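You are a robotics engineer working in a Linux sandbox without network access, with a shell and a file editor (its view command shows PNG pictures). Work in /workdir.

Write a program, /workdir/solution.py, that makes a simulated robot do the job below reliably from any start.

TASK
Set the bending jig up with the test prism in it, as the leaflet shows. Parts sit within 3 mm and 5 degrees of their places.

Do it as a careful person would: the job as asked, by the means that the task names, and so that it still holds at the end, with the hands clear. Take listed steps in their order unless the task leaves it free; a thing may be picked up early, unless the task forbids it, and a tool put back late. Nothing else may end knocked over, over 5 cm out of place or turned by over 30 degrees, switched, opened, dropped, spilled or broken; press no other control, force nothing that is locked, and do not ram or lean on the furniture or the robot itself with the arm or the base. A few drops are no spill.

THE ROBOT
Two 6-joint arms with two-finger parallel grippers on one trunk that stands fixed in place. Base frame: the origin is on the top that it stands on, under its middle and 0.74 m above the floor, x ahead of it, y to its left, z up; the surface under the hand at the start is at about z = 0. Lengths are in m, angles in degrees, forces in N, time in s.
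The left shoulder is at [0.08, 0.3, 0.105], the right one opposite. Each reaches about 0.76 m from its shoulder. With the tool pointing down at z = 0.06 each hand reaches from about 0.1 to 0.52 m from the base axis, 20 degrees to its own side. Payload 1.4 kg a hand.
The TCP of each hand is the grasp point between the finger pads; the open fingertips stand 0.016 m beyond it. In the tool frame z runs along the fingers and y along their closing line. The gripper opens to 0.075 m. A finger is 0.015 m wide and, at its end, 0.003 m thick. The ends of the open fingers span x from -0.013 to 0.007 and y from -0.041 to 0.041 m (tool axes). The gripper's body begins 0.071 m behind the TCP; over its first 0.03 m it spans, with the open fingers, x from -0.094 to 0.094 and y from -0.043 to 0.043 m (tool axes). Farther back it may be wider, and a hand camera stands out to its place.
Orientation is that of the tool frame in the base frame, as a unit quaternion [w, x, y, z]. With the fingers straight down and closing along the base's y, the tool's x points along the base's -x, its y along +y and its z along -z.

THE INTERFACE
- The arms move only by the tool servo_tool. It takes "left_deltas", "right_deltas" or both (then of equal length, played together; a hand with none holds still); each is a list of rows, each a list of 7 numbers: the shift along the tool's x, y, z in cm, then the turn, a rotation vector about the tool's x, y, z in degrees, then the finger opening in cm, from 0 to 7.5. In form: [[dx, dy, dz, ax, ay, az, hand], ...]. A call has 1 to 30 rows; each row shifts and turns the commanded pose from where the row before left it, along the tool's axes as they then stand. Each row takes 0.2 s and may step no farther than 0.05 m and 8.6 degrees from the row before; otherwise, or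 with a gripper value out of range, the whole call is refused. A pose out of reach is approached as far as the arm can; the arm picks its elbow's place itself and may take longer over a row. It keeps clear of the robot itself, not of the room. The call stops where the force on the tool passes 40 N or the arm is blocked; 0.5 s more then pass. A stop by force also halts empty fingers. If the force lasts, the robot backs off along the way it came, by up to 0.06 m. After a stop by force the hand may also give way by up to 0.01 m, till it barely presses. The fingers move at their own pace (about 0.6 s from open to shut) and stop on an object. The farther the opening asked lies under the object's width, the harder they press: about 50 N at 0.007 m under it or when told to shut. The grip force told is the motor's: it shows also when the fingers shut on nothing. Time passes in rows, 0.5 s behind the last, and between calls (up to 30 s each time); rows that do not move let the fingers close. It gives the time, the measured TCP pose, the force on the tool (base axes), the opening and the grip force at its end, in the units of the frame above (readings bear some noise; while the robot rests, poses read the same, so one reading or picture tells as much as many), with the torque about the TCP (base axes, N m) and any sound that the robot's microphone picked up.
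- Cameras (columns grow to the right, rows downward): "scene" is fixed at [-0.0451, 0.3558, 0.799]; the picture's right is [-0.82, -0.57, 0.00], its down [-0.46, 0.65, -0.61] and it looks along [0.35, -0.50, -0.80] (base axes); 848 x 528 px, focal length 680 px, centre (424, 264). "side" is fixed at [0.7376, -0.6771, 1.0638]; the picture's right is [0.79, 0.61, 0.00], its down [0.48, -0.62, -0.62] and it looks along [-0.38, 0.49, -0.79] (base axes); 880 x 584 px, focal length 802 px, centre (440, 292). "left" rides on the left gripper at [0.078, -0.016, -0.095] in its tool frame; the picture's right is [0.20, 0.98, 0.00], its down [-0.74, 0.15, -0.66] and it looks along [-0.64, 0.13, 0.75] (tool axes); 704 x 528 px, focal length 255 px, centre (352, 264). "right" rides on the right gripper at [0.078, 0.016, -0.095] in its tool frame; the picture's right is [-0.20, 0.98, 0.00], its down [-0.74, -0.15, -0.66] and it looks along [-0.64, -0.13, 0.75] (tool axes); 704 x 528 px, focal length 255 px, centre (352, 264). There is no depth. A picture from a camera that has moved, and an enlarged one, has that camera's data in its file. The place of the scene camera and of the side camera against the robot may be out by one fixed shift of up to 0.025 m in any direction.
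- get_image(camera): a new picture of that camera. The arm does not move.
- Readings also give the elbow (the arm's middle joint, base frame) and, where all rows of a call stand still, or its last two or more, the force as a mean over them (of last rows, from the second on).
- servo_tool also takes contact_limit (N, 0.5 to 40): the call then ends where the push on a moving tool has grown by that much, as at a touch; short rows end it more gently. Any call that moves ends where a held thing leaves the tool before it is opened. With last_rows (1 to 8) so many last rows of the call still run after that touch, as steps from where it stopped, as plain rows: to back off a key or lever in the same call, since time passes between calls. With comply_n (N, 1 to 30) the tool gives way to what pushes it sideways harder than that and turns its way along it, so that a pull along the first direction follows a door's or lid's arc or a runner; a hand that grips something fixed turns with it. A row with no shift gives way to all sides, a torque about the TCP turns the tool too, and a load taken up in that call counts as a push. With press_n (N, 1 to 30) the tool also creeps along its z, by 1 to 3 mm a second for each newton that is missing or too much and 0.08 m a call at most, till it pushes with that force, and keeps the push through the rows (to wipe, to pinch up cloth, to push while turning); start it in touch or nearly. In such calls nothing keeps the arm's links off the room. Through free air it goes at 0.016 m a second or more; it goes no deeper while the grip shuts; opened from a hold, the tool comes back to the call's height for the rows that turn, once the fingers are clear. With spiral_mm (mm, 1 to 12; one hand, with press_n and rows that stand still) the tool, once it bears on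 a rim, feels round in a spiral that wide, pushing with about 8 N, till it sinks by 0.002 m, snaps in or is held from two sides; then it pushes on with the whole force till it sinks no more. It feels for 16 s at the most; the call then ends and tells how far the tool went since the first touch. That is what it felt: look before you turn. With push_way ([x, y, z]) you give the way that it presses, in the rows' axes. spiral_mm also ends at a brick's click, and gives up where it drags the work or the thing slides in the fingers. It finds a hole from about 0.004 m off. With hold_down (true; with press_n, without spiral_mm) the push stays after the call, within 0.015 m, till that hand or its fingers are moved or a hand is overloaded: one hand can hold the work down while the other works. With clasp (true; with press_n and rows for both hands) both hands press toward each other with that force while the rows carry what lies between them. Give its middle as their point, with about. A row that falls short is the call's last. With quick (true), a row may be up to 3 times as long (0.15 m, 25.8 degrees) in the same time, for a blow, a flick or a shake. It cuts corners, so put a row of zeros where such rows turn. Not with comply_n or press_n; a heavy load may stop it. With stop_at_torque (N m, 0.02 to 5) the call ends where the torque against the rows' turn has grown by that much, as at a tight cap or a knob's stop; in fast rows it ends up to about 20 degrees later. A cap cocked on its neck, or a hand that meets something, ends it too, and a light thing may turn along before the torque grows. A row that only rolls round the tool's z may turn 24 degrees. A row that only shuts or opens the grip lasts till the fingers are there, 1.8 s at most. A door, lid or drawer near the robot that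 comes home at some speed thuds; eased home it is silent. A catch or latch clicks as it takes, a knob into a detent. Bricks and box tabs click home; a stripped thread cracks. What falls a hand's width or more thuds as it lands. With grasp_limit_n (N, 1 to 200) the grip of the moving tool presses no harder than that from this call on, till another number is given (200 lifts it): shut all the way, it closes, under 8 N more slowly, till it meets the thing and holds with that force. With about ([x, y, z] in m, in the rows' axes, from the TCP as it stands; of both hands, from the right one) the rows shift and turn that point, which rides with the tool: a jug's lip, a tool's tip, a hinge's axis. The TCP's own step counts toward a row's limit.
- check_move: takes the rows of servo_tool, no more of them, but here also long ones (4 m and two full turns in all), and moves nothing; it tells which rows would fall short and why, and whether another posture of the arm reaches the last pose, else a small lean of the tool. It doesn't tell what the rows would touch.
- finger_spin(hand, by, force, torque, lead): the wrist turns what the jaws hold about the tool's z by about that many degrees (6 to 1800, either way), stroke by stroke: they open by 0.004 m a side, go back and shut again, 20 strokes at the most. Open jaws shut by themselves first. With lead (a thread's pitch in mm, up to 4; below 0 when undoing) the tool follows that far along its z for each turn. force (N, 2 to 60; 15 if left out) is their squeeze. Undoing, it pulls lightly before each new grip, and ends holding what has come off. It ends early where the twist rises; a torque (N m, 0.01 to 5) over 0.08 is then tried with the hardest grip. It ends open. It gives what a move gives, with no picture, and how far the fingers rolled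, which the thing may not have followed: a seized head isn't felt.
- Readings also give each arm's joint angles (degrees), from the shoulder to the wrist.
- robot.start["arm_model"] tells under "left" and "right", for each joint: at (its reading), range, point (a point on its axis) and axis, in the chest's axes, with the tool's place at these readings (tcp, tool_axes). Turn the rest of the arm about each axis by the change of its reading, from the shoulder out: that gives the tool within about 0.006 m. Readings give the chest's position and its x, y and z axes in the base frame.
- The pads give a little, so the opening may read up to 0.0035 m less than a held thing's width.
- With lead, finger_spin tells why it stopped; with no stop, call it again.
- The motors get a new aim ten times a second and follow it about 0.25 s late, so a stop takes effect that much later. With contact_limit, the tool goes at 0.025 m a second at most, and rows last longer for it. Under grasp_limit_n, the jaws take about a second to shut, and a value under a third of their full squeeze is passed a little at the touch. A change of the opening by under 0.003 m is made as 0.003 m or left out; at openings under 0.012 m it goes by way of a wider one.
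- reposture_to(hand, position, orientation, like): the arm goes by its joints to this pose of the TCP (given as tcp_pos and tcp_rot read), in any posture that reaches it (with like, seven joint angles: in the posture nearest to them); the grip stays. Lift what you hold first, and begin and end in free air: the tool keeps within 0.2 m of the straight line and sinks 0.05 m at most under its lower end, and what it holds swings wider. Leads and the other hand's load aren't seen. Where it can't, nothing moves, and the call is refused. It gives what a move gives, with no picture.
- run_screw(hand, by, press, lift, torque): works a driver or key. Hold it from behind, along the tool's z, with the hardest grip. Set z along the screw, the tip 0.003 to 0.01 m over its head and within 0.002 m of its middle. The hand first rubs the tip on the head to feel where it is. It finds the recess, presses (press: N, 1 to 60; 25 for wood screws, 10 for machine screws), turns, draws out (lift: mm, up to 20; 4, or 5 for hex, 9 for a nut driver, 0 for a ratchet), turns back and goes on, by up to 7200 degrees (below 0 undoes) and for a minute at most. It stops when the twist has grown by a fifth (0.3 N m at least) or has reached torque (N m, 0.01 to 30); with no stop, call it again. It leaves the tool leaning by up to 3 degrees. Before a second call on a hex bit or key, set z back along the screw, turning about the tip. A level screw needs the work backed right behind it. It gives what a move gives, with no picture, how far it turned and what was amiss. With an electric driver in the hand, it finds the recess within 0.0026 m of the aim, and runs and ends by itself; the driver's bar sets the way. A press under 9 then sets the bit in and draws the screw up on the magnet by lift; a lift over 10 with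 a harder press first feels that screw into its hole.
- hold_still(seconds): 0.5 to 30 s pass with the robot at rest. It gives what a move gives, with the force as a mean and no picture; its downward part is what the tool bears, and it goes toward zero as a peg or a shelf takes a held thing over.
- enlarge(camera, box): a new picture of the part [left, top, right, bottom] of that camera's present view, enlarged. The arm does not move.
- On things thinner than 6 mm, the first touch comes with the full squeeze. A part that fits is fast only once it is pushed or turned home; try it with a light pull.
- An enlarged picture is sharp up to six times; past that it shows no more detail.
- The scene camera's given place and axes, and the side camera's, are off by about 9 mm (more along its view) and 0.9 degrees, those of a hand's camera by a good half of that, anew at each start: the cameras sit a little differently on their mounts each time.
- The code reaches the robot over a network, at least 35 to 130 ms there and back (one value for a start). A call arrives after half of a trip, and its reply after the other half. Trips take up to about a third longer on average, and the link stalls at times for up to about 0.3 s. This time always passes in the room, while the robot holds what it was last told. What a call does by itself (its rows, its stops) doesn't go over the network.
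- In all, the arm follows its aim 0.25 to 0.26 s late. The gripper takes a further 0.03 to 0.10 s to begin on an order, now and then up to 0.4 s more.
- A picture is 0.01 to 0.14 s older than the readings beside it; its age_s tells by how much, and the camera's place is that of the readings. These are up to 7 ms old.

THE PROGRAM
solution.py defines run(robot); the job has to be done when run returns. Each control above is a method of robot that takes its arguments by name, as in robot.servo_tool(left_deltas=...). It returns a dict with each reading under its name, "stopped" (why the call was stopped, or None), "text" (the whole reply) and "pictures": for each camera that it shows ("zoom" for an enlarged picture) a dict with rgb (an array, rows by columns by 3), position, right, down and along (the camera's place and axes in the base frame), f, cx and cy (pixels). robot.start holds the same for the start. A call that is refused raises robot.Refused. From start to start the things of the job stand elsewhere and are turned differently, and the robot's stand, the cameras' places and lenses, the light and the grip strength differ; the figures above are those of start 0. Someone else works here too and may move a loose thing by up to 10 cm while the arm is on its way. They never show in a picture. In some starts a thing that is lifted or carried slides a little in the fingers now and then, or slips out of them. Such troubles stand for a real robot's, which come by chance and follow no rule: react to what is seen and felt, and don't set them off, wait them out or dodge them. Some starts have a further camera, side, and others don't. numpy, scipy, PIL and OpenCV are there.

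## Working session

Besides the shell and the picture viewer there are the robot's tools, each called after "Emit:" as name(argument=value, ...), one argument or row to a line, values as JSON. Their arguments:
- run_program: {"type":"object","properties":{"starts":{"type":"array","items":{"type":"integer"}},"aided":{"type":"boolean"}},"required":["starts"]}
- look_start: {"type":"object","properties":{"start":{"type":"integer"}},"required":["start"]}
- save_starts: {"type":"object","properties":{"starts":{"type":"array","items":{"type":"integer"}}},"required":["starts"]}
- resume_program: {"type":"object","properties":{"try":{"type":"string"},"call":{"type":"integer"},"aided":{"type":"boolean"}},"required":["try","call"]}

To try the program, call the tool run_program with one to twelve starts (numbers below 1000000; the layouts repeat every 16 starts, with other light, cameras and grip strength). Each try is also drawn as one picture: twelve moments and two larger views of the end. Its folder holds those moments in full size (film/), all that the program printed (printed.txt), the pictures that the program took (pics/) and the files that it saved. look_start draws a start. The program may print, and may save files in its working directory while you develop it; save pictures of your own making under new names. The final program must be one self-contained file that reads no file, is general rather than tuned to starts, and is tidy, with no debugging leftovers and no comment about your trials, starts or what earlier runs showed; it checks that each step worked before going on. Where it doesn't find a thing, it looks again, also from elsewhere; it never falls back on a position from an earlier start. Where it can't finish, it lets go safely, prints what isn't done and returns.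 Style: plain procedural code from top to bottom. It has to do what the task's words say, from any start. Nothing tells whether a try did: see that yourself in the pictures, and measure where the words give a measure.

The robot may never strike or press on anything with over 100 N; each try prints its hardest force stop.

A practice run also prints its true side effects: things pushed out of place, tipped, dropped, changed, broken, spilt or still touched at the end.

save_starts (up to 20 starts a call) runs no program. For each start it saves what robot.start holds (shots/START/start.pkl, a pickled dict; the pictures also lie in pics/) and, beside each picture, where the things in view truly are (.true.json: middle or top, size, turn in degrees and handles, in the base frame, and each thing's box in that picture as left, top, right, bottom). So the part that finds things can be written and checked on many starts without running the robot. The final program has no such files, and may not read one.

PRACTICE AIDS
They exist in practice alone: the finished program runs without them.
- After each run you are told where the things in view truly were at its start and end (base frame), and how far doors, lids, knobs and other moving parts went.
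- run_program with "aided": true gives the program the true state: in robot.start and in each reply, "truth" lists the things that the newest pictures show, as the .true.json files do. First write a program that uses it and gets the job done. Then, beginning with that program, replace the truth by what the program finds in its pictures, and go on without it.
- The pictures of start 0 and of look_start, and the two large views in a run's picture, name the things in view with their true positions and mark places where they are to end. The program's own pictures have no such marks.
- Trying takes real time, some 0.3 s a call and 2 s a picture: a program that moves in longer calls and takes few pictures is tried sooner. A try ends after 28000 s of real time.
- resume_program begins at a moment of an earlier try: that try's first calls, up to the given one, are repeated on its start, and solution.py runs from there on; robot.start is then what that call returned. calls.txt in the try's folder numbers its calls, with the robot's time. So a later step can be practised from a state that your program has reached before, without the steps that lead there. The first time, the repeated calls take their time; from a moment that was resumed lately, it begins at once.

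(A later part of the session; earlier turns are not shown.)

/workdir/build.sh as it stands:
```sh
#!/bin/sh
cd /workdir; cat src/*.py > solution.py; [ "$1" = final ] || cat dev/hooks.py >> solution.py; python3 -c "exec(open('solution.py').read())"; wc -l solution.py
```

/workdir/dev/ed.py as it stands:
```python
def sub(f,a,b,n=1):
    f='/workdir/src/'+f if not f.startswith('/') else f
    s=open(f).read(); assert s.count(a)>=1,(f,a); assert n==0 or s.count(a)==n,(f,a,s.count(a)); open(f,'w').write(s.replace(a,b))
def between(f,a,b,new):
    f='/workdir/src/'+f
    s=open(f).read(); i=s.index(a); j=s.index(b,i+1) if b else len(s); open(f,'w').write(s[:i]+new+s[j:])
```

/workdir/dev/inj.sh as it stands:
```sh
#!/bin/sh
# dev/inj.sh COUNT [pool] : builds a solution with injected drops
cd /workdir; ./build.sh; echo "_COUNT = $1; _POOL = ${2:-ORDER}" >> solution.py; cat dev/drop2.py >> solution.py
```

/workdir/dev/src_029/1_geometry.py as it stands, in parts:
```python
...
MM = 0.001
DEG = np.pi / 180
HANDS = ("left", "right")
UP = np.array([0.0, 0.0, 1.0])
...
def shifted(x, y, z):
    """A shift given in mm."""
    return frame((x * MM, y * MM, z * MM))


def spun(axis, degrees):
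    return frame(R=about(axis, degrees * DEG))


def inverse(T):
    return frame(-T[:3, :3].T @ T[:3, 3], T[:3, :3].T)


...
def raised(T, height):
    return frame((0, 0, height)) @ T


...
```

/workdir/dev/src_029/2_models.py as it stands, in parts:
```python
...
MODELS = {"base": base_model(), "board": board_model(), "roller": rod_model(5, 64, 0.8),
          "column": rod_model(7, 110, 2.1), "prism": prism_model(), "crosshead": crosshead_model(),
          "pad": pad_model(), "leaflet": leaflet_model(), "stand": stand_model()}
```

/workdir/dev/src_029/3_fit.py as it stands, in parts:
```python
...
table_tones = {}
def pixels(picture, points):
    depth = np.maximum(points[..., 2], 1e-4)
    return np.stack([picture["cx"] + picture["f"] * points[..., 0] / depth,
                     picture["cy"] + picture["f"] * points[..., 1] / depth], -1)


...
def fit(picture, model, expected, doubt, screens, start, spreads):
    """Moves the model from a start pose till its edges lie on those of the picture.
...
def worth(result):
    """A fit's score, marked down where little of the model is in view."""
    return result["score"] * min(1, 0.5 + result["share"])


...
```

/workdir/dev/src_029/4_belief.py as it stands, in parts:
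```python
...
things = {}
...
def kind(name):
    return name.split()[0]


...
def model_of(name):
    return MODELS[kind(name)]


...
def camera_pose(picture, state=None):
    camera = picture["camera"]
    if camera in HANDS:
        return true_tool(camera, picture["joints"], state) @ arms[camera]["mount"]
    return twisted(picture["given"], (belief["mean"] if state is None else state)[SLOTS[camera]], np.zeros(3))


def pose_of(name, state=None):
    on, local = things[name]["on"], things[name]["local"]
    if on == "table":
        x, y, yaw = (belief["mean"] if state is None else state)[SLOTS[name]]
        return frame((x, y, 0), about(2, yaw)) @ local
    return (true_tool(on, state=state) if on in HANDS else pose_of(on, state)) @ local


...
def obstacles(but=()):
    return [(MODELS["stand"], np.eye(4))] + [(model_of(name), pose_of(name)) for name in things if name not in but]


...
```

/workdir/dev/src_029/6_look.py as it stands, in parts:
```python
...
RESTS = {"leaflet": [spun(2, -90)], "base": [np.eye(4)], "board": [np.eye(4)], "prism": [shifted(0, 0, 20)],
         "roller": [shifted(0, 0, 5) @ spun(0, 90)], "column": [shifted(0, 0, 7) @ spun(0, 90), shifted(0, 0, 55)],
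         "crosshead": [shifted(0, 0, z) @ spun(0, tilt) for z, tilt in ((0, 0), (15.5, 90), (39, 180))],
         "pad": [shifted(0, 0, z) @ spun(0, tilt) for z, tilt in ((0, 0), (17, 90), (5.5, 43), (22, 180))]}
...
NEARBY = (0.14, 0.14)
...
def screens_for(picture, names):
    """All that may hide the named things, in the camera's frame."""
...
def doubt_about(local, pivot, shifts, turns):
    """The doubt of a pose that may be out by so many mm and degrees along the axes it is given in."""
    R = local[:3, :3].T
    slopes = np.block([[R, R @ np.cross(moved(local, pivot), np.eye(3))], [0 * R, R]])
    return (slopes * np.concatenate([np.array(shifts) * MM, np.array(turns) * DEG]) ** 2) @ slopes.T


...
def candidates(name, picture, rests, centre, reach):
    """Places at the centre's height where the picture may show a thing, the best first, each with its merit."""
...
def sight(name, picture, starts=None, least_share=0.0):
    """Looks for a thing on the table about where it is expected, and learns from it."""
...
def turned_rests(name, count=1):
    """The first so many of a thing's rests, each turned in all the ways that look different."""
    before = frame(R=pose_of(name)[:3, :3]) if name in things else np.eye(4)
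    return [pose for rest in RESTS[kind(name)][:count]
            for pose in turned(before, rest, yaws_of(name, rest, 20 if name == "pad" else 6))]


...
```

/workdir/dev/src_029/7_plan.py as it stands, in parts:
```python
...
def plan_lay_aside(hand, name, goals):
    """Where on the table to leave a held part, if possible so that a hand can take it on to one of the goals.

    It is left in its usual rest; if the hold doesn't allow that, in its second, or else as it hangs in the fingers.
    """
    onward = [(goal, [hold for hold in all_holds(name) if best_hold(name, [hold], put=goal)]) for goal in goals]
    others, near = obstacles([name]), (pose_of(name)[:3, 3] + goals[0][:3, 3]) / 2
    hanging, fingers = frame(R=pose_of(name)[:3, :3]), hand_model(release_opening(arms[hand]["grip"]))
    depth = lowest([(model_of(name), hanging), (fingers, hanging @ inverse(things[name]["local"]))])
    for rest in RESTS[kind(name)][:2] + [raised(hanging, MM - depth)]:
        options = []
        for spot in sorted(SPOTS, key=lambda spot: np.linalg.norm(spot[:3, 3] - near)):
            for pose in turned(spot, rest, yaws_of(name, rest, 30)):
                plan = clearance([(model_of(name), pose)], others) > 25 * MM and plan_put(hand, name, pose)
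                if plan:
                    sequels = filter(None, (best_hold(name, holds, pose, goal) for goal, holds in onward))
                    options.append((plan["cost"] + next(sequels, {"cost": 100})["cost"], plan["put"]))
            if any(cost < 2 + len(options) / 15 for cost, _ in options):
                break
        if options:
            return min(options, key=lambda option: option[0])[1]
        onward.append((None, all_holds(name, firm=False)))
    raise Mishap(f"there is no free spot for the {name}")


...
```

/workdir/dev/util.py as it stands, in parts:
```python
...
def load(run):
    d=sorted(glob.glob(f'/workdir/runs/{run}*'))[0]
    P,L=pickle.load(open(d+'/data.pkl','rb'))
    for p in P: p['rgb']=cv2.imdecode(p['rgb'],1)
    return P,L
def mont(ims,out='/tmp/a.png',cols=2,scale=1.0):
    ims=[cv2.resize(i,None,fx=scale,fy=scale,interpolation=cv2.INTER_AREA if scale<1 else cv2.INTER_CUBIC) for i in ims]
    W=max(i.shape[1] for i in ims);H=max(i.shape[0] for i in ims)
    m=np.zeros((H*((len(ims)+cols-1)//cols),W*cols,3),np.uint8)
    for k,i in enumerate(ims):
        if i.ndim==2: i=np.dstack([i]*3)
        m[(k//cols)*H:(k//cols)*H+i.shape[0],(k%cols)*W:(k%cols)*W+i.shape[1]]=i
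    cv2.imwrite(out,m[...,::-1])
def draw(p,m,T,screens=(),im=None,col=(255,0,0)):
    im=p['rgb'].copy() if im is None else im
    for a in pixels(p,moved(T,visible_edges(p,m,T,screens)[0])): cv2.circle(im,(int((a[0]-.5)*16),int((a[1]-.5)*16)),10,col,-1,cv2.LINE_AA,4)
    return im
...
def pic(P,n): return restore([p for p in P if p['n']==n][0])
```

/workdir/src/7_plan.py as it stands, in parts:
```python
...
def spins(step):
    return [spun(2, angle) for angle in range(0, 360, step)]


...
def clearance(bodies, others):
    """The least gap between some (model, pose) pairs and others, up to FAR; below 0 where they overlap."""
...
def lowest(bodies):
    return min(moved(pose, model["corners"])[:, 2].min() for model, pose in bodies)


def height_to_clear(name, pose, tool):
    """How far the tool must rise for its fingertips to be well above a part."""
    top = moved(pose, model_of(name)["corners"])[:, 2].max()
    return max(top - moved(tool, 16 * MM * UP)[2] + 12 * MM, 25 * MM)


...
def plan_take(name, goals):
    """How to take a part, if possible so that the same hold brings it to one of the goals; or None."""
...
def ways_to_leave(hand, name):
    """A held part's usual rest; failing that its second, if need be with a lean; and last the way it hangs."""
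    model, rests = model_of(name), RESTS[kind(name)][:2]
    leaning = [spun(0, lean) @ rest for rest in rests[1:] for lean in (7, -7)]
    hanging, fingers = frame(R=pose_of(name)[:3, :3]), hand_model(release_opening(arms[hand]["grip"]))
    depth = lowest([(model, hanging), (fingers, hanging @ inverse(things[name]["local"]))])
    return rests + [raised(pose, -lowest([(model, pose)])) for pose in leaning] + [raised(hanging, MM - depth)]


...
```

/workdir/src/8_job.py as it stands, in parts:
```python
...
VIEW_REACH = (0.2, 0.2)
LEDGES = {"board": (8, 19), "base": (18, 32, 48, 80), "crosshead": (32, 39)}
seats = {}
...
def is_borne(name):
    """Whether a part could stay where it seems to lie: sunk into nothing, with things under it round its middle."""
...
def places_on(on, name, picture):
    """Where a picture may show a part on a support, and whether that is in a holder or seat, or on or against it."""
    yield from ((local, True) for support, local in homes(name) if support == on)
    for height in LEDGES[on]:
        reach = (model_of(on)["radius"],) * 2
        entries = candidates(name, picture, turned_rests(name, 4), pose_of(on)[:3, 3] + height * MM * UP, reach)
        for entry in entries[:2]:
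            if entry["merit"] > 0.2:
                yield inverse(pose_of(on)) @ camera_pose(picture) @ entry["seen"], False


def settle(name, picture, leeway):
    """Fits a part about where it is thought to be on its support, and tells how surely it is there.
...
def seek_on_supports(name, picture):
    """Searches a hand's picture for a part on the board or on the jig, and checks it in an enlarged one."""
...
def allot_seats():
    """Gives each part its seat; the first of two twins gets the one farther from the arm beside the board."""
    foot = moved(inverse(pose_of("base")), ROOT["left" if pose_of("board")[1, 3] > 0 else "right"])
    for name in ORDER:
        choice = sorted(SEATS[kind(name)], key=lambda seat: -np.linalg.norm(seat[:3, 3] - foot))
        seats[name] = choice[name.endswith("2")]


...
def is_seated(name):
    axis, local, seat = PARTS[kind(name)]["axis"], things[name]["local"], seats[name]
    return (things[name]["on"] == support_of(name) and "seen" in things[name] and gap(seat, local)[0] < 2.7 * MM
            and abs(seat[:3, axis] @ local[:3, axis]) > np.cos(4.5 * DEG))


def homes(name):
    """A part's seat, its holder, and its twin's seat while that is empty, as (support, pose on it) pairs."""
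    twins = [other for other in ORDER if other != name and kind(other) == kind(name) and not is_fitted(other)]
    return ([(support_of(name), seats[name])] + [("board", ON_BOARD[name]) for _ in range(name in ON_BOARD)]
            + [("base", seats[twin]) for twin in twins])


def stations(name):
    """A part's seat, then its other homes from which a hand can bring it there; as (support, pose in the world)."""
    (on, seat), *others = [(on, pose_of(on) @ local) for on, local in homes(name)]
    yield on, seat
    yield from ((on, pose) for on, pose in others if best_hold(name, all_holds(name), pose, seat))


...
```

```bash
cd /workdir && cat > /tmp/t.py <<'E'
exec(open('/workdir/dev/util.py').read())
import time
P,_=load('030_start195'); name='pad'; ims=[]
for n in (76,78,86,88,91,92):
    p=pic(P,n); allot_seats(); things.pop(name,None); table_tones.clear()
    sight('base',p,least_share=0.1)
    res=[]
    for local,home in places_on('crosshead',name,p):
        things[name]={'on':'crosshead','local':local,'snug':False}
        m=settle(name,p,1); L=things[name]['local']
        print(n,home,(local[:3,3]/MM).round(),'->',(L[:3,3]/MM).round(),L[:3,2],round(m,2),is_borne(name)); res.append((m,pose_of(name)))
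        del things[name]
    T=inverse(camera_pose(p))@max(res,key=lambda r:r[0])[1]
    u,v=pixels(p,T[:3,3]).astype(int); im=draw(p,MODELS['pad'],T)
    ims.append(cv2.resize(im[max(v-60,0):v+60,u-60:u+60],(400,400),interpolation=cv2.INTER_CUBIC))
mont(ims,cols=3)
E
python3 /tmp/t.py
```

```text
76 True [ 0.  0. 31.] -> [-4.  2. 35.] [ 0.19 -0.04  0.98] 0.43 True
76 False [  2. -80.  48.] -> [  2. -79.  48.] [-0.98 -0.2   0.  ] 0.45 False
76 False [-20. -77.  31.] -> [-19. -77.  30.] [-0.08 -0.1   0.99] 0.45 False
76 False [  7. -41.  41.] -> [  7. -41.  41.] [-0.38 -0.56  0.74] 0.41 False
76 False [-1. -1. 32.] -> [-4.  2. 35.] [ 0.19 -0.04  0.98] 0.41 TrueTraceback (most recent call last):
  File "/tmp/t.py", line 14, in <module>
    u,v=pixels(p,T[:3,3]).astype(int); im=draw(p,MODELS['pad'],T)
                                          ~~~~^^^^^^^^^^^^^^^^^^^
  File "<string>", line 19, in draw
  File "/workdir/src/3_fit.py", line 93, in visible_edges
    pieces.append((seen, normals, in_view(picture, seen, screens + bodies[:k] + bodies[k + 1:])))
                                                         ~~~~~~~~^~~~~~~~~~~~
TypeError: can only concatenate tuple (not "list") to tuple
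```

View /tmp/a.png

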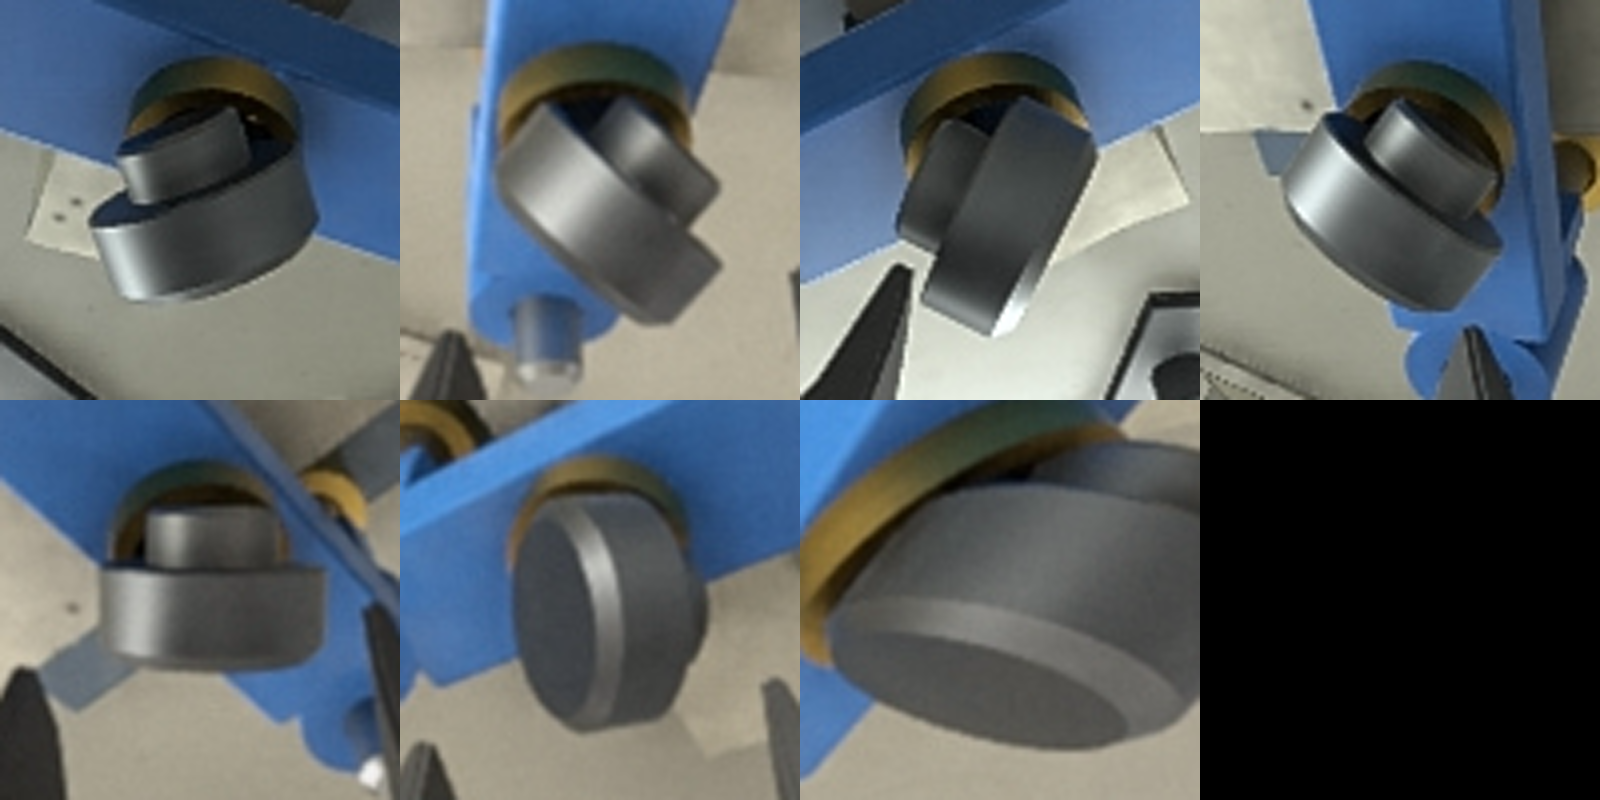

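```bash
cd /workdir && cat > /tmp/e.py <<'E'
exec(open('/workdir/dev/ed.py').read())
sub("8_job.py",'''LEDGES = {"board": (8, 19), "base": (18, 32, 48, 80), "crosshead": (32, 39)}''',
'''# The heights in mm at which a fallen part may lie on each support, and the ways in which the pad may stick in its seat.
LEDGES = {"board": (8, 19), "base": (18, 32, 48, 80), "crosshead": (32, 37)}
ASKEW = [grounded("pad", spin @ spun(0, tilt) @ shifted(0, 0, -13)) for tilt in range(15, 181, 15) for spin in spins(20)]''')
sub("8_job.py",'''    for height in LEDGES[on]:
        reach = (model_of(on)["radius"],) * 2
        entries = candidates(name, picture, turned_rests(name, 4), pose_of(on)[:3, 3] + height * MM * UP, reach)
''','''    rests, reach = (ASKEW, (0.015, 0.015)) if on == "crosshead" else (turned_rests(name, 4), NEARBY)
    for height in LEDGES[on]:
        entries = candidates(name, picture, rests, pose_of(on)[:3, 3] + height * MM * UP, reach)
''')
sub("7_plan.py",'''def height_to_clear(''','''def grounded(name, pose):
    """The pose raised or lowered till the part just touches the table."""
    return raised(pose, -lowest([(model_of(name), pose)]))


def height_to_clear(''')
sub("7_plan.py",'''    model, rests = model_of(name), RESTS[kind(name)][:2]
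    leaning = [spun(0, lean) @ rest for rest in rests[1:] for lean in (7, -7)]
''','''    rests = RESTS[kind(name)][:2]
    leaning = [grounded(name, spun(0, lean) @ rest) for rest in rests[1:] for lean in (7, -7)]
''')
sub("7_plan.py",'''    depth = lowest([(model, hanging), (fingers, hanging @ inverse(things[name]["local"]))])
    return rests + [raised(pose, -lowest([(model, pose)])) for pose in leaning] + [raised(hanging, MM - depth)]
''','''    depth = lowest([(model_of(name), hanging), (fingers, hanging @ inverse(things[name]["local"]))])
    return rests + leaning + [raised(hanging, MM - depth)]
''')
E
python3 /tmp/e.py && ./build.sh && sed -i "s/draw(p,MODELS\['pad'\],T)/draw(p,MODELS['pad'],T,[])/" /tmp/t.py && python3 /tmp/t.py
```

```text
2022 solution.py
76 True [ 0.  0. 31.] -> [-4.  2. 35.] [ 0.19 -0.04  0.98] 0.43 True
76 False [-9.  8. 43.] -> [-9.  9. 44.] [ 0.62 -0.59  0.52] 0.56 True
76 False [-6.  2. 40.] -> [-7.  5. 41.] [ 0.65 -0.51  0.57] 0.48 True
76 False [-9.  9. 44.] -> [-9.  9. 44.] [ 0.62 -0.59  0.52] 0.55 True
76 False [ 7. -8. 29.] -> [  4. -11.  26.] [-0.15  0.43  0.89] 0.34 False
78 True [ 0.  0. 31.] -> [-0.  5. 27.] [ 0.03 -0.24  0.97] 0.41 False
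78 False [11.  0. 38.] -> [11.  0. 38.] [-0.69 -0.12  0.71] 0.4 True
78 False [11. -1. 46.] -> [15. -1. 46.] [-0.95 -0.09  0.31] 0.38 True
78 False [ 8. -4. 48.] -> [ 8. -2. 48.] [-0.85 -0.02  0.52] 0.44 True
78 False [ 4.  0. 45.] -> [ 4.  1. 45.] [-0.69 -0.17  0.7 ] 0.46 True
86 True [ 0.  0. 31.] -> [ 0.  0. 30.] [0.06 0.1  0.99] 0.25 True
86 False [-9. 11. 45.] -> [-9. 10. 45.] [ 0.62 -0.59  0.52] 0.67 True
86 False [ 7. 12. 43.] -> [ 6. 13. 44.] [-0.07 -0.68  0.73] 0.27 True
86 False [-9. 12. 45.] -> [-9. 11. 46.] [ 0.62 -0.59  0.52] 0.66 True
86 False [ 8. 17. 48.] -> [ 8. 16. 48.] [-0.07 -0.68  0.73] 0.28 True
88 True [ 0.  0. 31.] -> [ 0.  2. 34.] [-0.13  0.    0.99] 0.41 True
88 False [ 9. -1. 33.] -> [ 9. -1. 33.] [-0.47  0.08  0.88] 0.46 True
88 False [-0. -0. 35.] -> [ 1.  1. 35.] [-0.23  0.16  0.96] 0.45 True
88 False [ 8. -0. 34.] -> [ 8. -1. 32.] [-0.43  0.09  0.9 ] 0.47 True
88 False [-2.  1. 37.] -> [-0.  2. 37.] [-0.23  0.15  0.96] 0.45 True
91 True [ 0.  0. 31.] -> [ 2.  4. 29.] [-0.14 -0.03  0.99] 0.4 True
91 False [ 4.  6. 31.] -> [ 1.  9. 34.] [-0.2  -0.19  0.96] 0.45 True
91 False [ 7.  0. 33.] -> [ 7.  1. 33.] [-0.43  0.26  0.86] 0.41 False
91 False [ 2.  3. 33.] -> [ 4.  2. 32.] [-0.3   0.18  0.94] 0.44 True
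91 False [ 7.  4. 35.] -> [ 7.  2. 33.] [-0.47  0.17  0.87] 0.42 False
92 True [ 0.  0. 31.] -> [ 3.  4. 35.] [-0.14 -0.06  0.99] 0.28 True
92 False [ 6. -5. 48.] -> [ 8. -3. 46.] [-0.33  0.89 -0.31] 0.47 False
92 False [ 6.  9. 41.] -> [ 6. 10. 41.] [-0.5  -0.54  0.68] 0.4 True
92 False [ 7. -9. 60.] -> [ 8. -7. 59.] [-0.6   0.6  -0.53] 0.62 True
92 False [ 9. -1. 43.] -> [10.  1. 42.] [-0.73  0.01  0.68] 0.43 True
```

View /tmp/a.png

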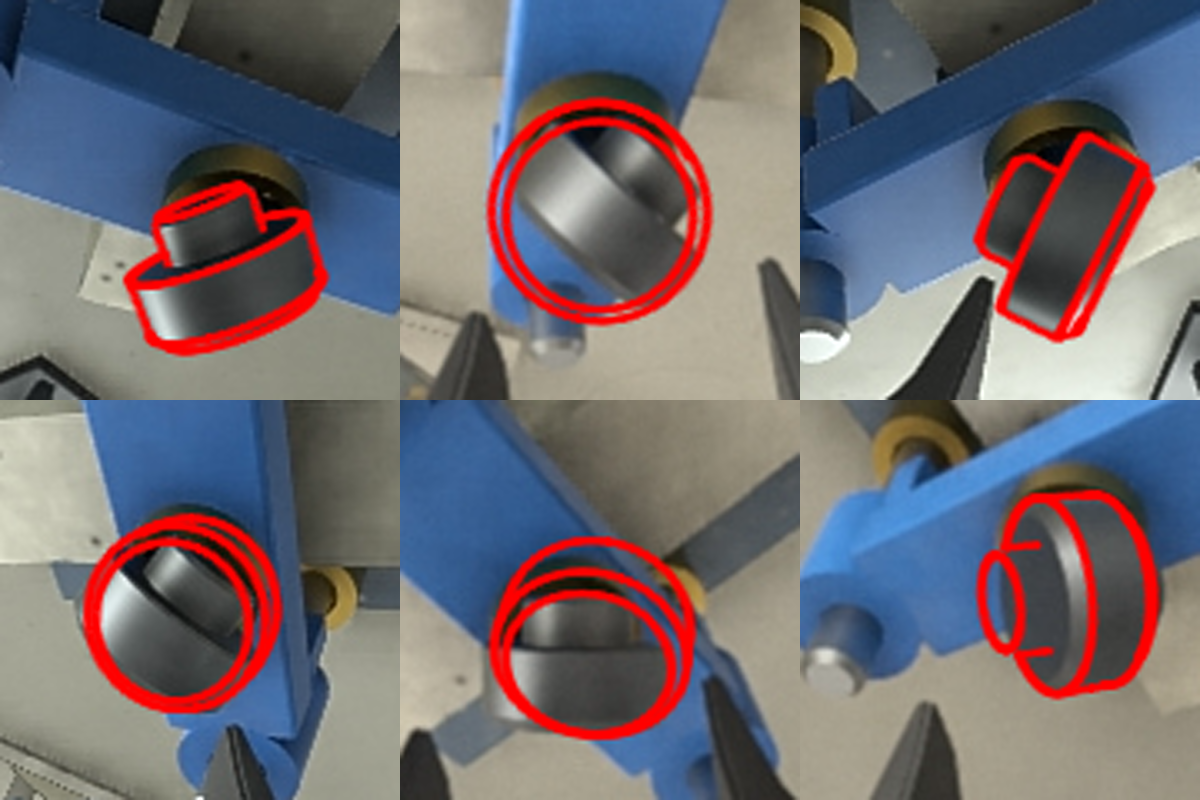

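```bash
cd /workdir && cat > /tmp/t.py <<'E'
exec(open('/workdir/dev/util.py').read())
import time
P,_=load('030_start195'); name='pad'; ims=[]
ASKEW=[shifted(0,0,37)@grounded('pad',spin@spun(0,tilt)@shifted(0,0,-13)) for tilt in range(20,181,20) for spin in spins(30)]
for n in (76,78,86,88,91,92,97):
    p=pic(P,n); allot_seats(); things.pop(name,None); table_tones.clear()
    sight('base',p,least_share=0.1)
    t=time.time()
    seat=inverse(camera_pose(p))@pose_of('crosshead'); sc=screens_for(p,['pad']); m=MODELS['pad']
    doubt=np.diag(np.array([4*MM]*3+[10*DEG]*3)**2)
    fits=sorted([fit(p,m,seat@L,doubt,sc,seat@L,(4,2.5,1.5,0.8)) for L in ASKEW],key=worth)[::-1]
    print(n,round(time.time()-t,1))
    for f in fits[:4]:
        things[name]={'on':'crosshead','local':inverse(seat)@f['pose'],'snug':False}
        mm=settle(name,p,1); L=things[name]['local']
        print('   ',round(worth(f),2),(L[:3,3]/MM).round(),L[:3,2],round(mm,2),is_borne(name)); del things[name]
E
python3 /tmp/t.py
```

```text
76 2.4
    0.74 [-9.  9. 44.] [ 0.62 -0.59  0.52] 0.56 True
    0.74 [-9.  9. 44.] [ 0.62 -0.59  0.52] 0.54 True
    0.65 [-9.  9. 44.] [ 0.62 -0.59  0.52] 0.57 True
    0.58 [-9.  9. 44.] [ 0.62 -0.59  0.52] 0.54 True
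78 2.6
    0.79 [-10.   9.  45.] [ 0.62 -0.6   0.5 ] 0.68 True
    0.77 [-10.   9.  45.] [ 0.62 -0.6   0.5 ] 0.66 True
    0.76 [-10.   9.  45.] [ 0.62 -0.6   0.5 ] 0.69 True
    0.73 [-10.   9.  45.] [ 0.62 -0.6   0.5 ] 0.69 True
86 2.5
    0.84 [-9. 10. 46.] [ 0.62 -0.58  0.53] 0.64 True
    0.84 [-9. 11. 46.] [ 0.62 -0.58  0.52] 0.63 True
    0.81 [-9. 11. 46.] [ 0.62 -0.58  0.53] 0.63 True
    0.76 [-9. 11. 45.] [ 0.62 -0.59  0.52] 0.68 True
88 2.4
    0.8 [-10.   9.  45.] [ 0.62 -0.58  0.53] 0.62 True
    0.8 [-10.   9.  45.] [ 0.62 -0.58  0.53] 0.62 True
    0.79 [-10.   9.  45.] [ 0.62 -0.58  0.53] 0.59 True
    0.79 [-10.   9.  45.] [ 0.62 -0.58  0.53] 0.61 True
91 2.6
    0.7 [-9.  9. 44.] [ 0.63 -0.56  0.54] 0.63 True
    0.66 [-9.  9. 44.] [ 0.63 -0.57  0.54] 0.62 True
    0.6 [-9.  9. 44.] [ 0.62 -0.56  0.54] 0.58 True
    0.59 [-9.  9. 44.] [ 0.63 -0.56  0.54] 0.61 True
92 2.8
    0.83 [-9. 10. 44.] [ 0.63 -0.59  0.51] 0.7 True
    0.83 [-9. 10. 44.] [ 0.63 -0.59  0.51] 0.71 True
    0.81 [-9. 10. 44.] [ 0.63 -0.59  0.51] 0.66 True
    0.79 [-9. 10. 44.] [ 0.63 -0.59  0.51] 0.64 True
97 2.7
    0.83 [-10.   8.  45.] [ 0.63 -0.58  0.52] 0.73 True
    0.83 [-10.   8.  45.] [ 0.63 -0.58  0.52] 0.77 True
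    0.54 [-14.   4.  48.] [ 0.98 -0.09  0.18] 0.52 True
    0.53 [ 8. -8. 59.] [-0.62  0.59 -0.52] 0.49 True
```

```bash
cd /workdir && cat > /tmp/e.py <<'E'
exec(open('/workdir/dev/ed.py').read())
between("8_job.py",'# The heights in mm at which','seats = {}','''# The heights in mm at which a fallen part may lie on each support, and the ways in which the pad may stick in its seat.
LEDGES = {"board": (8, 19), "base": (18, 32, 48, 80), "crosshead": ()}
ASKEW = [shifted(0, 0, 37) @ grounded("pad", spin @ spun(0, tilt) @ shifted(0, 0, -13))
         for tilt, spin in product(range(20, 181, 20), spins(30))]
''')
between("8_job.py",'def places_on(','def settle(','''def places_on(on, name, picture):
    """Where a picture may show a part on a support, and whether that is in a holder or seat, or on or against it."""
    yield from ((local, True) for support, local in homes(name) if support == on)
    support = inverse(camera_pose(picture)) @ pose_of(on)
    for height in LEDGES[on]:
        entries = candidates(name, picture, turned_rests(name, 4), pose_of(on)[:3, 3] + height * MM * UP, NEARBY)
        yield from ((inverse(support) @ entry["seen"], False) for entry in entries[:2] if entry["merit"] > 0.2)
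    if on == "crosshead":
        screens, doubt = screens_for(picture, [name]), doubt_about(np.eye(4), np.zeros(3), (4, 4, 4), (10, 10, 10))
        fits = (fit(picture, model_of(name), pose, doubt, screens, pose, (4, 2.5, 1.5, 0.8)) for pose in support @ ASKEW)
        yield inverse(support) @ max(fits, key=worth)["pose"], False


''')
E
python3 /tmp/e.py && ./build.sh && cat > /tmp/t.py <<'E'
exec(open('/workdir/dev/util.py').read())
import time
for run,name,ns in (('030_start195','pad',(76,78,86,88,91,92)),('030_start196','pad',(82,))):
  P,_=load(run)
  for n in ns:
    p=pic(P,n); allot_seats(); things.pop(name,None); table_tones.clear()
    if p['camera'] not in HANDS: continue
    shoot=lambda *a: p
    t=time.time()
    ok=seek_on_supports(name,p)
    print(run,n,name,ok and (things[name]['on'],(things[name]['local'][:3,3]/MM).round().tolist(),things[name]['local'][:3,2]),round(time.time()-t,1))
    if ok: 
        pl=plan_take(name,[pose for _,pose in stations(name)]); print(pl and (pl['hand'],pl['cost'],'put' in pl), is_seated(name))
E
python3 /tmp/t.py; dev/g.sh 028_start187
```

```text
2025 solution.py
030_start195 76 pad ('crosshead', [-9.0, 9.0, 44.0], array([ 0.62, -0.59,  0.52])) 15.7
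('right', np.float64(2.4588136658579356), True) False
030_start195 78 pad ('crosshead', [-10.0, 9.0, 45.0], array([ 0.62, -0.6 ,  0.5 ])) 13.3
('right', np.float64(2.4612916476173092), True) False
030_start195 86 pad ('crosshead', [-9.0, 11.0, 46.0], array([ 0.62, -0.58,  0.53])) 16.2
('right', np.float64(1.9388156913747394), True) False
030_start195 88 pad ('crosshead', [-10.0, 9.0, 45.0], array([ 0.62, -0.58,  0.53])) 15.7
('right', np.float64(1.9799981856376236), True) False
030_start195 91 pad ('crosshead', [-9.0, 9.0, 44.0], array([ 0.63, -0.56,  0.54])) 15.9
('right', np.float64(2.446582468854067), True) False
030_start195 92 pad ('crosshead', [-9.0, 10.0, 44.0], array([ 0.63, -0.59,  0.51])) 12.9
('right', np.float64(2.2613491267302006), True) False
030_start196 82 pad ('crosshead', [2.0, -0.0, 31.0], array([-0.02, -0.01,  1.  ])) 12.5
('left', np.float64(0.534141307799656), True) False
[32 96s] SURVEY {'crosshead': [497, 473], 'prism': [315, 409], 'pad': [451, 349], 'leaflet': [728, 6], 'board': [344, -221], 'base': [258, 97]}
[32 96s] ARMS [-0.  -0.3  0.  -1.4 -1.3 -0.1] [-6. -6. -2.] [-0.   0.1  0.1  0.4 -0.2  0.9] [ 4. -3. -1.]
[52 136s] CHECK roller 1 [-0.2  0.5  0.5] 0.7
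[65 167s] INJECT roller 2 [290.  53.  81.]
[66 168s] MISHAP injected drop of roller 2
[66 168s] LOST roller 2 [290.  53.  78.]
[68 169s] FOUND roller 2 base [300.  53.  31.] z [-0.83 -0.55 -0.02] # 27
[68 169s] LOST roller 2 [300.  53.  31.]
[68 169s] MISHAP no hand can take the roller 2 where it seems to lie
[69 169s] FOUND roller 2 base [301.  54.  34.] z [-0.84 -0.54  0.01] # 28
[75 232s] CHECK roller 2 [ 9.3 12.7 -1.5] 0.8
[78 237s] CHECK roller 2 [ 8.9 12.7 -1.5] 0.9
[81 241s] ASIDE roller 2 [350. 225.   5.]
[94 303s] LOST roller 2 [354. 227.   5.]
[94 303s] MISHAP the roller 2 is not where it should be
[99 314s] FOUND roller 2 table [357. 228.   5.] z [-0.91 -0.41  0.  ] # 38
[118 358s] CHECK roller 2 [ 1.4  0.9 -0.1] 1.0
[139 406s] CHECK prism [ 1.  -0.1  1.5] 0.2
[159 456s] MISHAP the column 1 does not go home
[174 483s] CHECK column 1 [-0.1  1.5  0.7] 0.3
[194 523s] CHECK column 2 [ 0.4 -0.5  0.3] 0.2
[223 599s] CHECK crosshead [0.4 0.3 2.3] 0.6
[244 640s] CHECK xh [-0.   2.5 -0.5] [-0.   1.8 -0.8]
[244 640s] CHECK pad [ 0.7 -0.3  0.3] 0.2
[246 651s] END real 1202 cpu 220 MB 229
```

```bash
cd /workdir && cat > /tmp/t.py <<'E'
exec(open('/workdir/dev/util.py').read())
P,_=load('028_start187'); name='roller 2'; ims=[]
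for n in (27,28):
    p=pic(P,n); allot_seats(); things.pop(name,None); table_tones.clear()
    sight('base',p,least_share=0.1)
    res=[]
    for local,home in places_on('base',name,p):
        things[name]={'on':'base','local':local,'snug':home}
        m=settle(name,p,1); L=things[name]['local']
        print(n,home,(local[:3,3]/MM).round(),'->',(L[:3,3]/MM).round(),L[:3,2],round(m,2),is_borne(name),round(clearance([(model_of(name),pose_of(name))],obstacles([name]))/MM,1)); res.append((m,pose_of(name)))
        del things[name]
    T=inverse(camera_pose(p))@max(res,key=lambda r:r[0])[1]
    u,v=pixels(p,T[:3,3]).astype(int); im=draw(p,model_of(name),T,[])
    for i in (im,p['rgb']): ims.append(cv2.resize(i[max(v-90,0):v+90,u-90:u+90],(540,540),interpolation=cv2.INTER_CUBIC))
mont(ims[:2],cols=2)
E
python3 /tmp/t.py
```

```text
27 True [50.  0. 35.] -> [50.  0. 35.] [ 0.01 -1.   -0.  ] 0.32 True 0.1
27 False [-53.  80.  24.] -> [-51.  73.  17.] [ 1.   -0.02  0.02] 0.26 False -6.1
27 False [59. 12. 35.] -> [59. 12. 32.] [-0.   -1.   -0.02] 0.62 False -2.4
27 False [ 51. -84.  37.] -> [ 52. -84.  38.] [1. 0. 0.] 0.31 False 15.4
27 False [ 56. -84.  53.] -> [ 56. -84.  53.] [1. 0. 0.] 0.47 False 18.7
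27 False [-35.  -5.  52.] -> [-38.  -4.  53.] [ 0.01 -1.    0.03] 0.47 True -0.5
27 False [ 59. -15.  78.] -> [ 59. -15.  77.] [-0.02 -1.    0.07] 0.3 False 21.5
27 False [-14. -22.  84.] -> [-14. -21.  85.] [ 0.04 -1.    0.05] 0.31 False 30.0
28 True [50.  0. 35.] -> [50. -1. 34.] [ 0.03 -1.    0.01] 0.34 True -1.0
28 False [59. 13. 35.] -> [59. 13. 34.] [-0.01 -1.    0.01] 0.59 False -2.5
28 False [ 47. -84.  37.] -> [ 48. -84.  37.] [1. 0. 0.] 0.27 False 13.1
28 False [59.  6. 54.] -> [59.  6. 54.] [ 0.01 -1.   -0.  ] 0.58 True 0.9
28 False [ 55. -84.  55.] -> [ 55. -84.  56.] [1. 0. 0.] 0.47 False 17.6
28 False [ 59. -14.  78.] -> [ 59. -15.  77.] [-0.02 -1.    0.07] 0.28 False 22.1
28 False [-18. -15.  80.] -> [-21. -13.  77.] [ 0.02 -1.    0.02] 0.37 False 22.9
```

View /tmp/a.png

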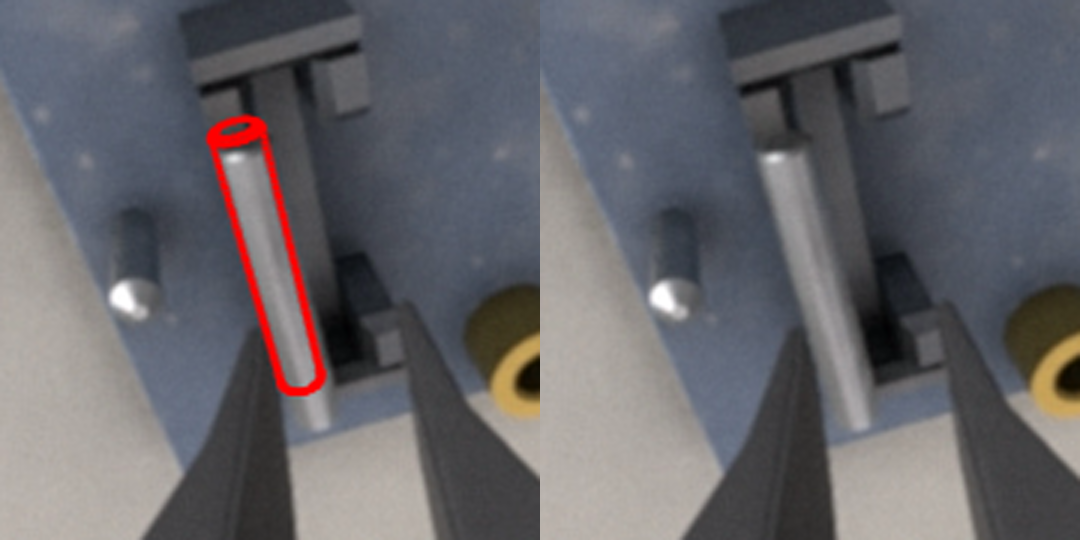

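```bash
cd /workdir && rm -rf dev/src_031 && cp -r src dev/src_031 && dev/inj.sh 2
```

```text
2025 solution.py
```

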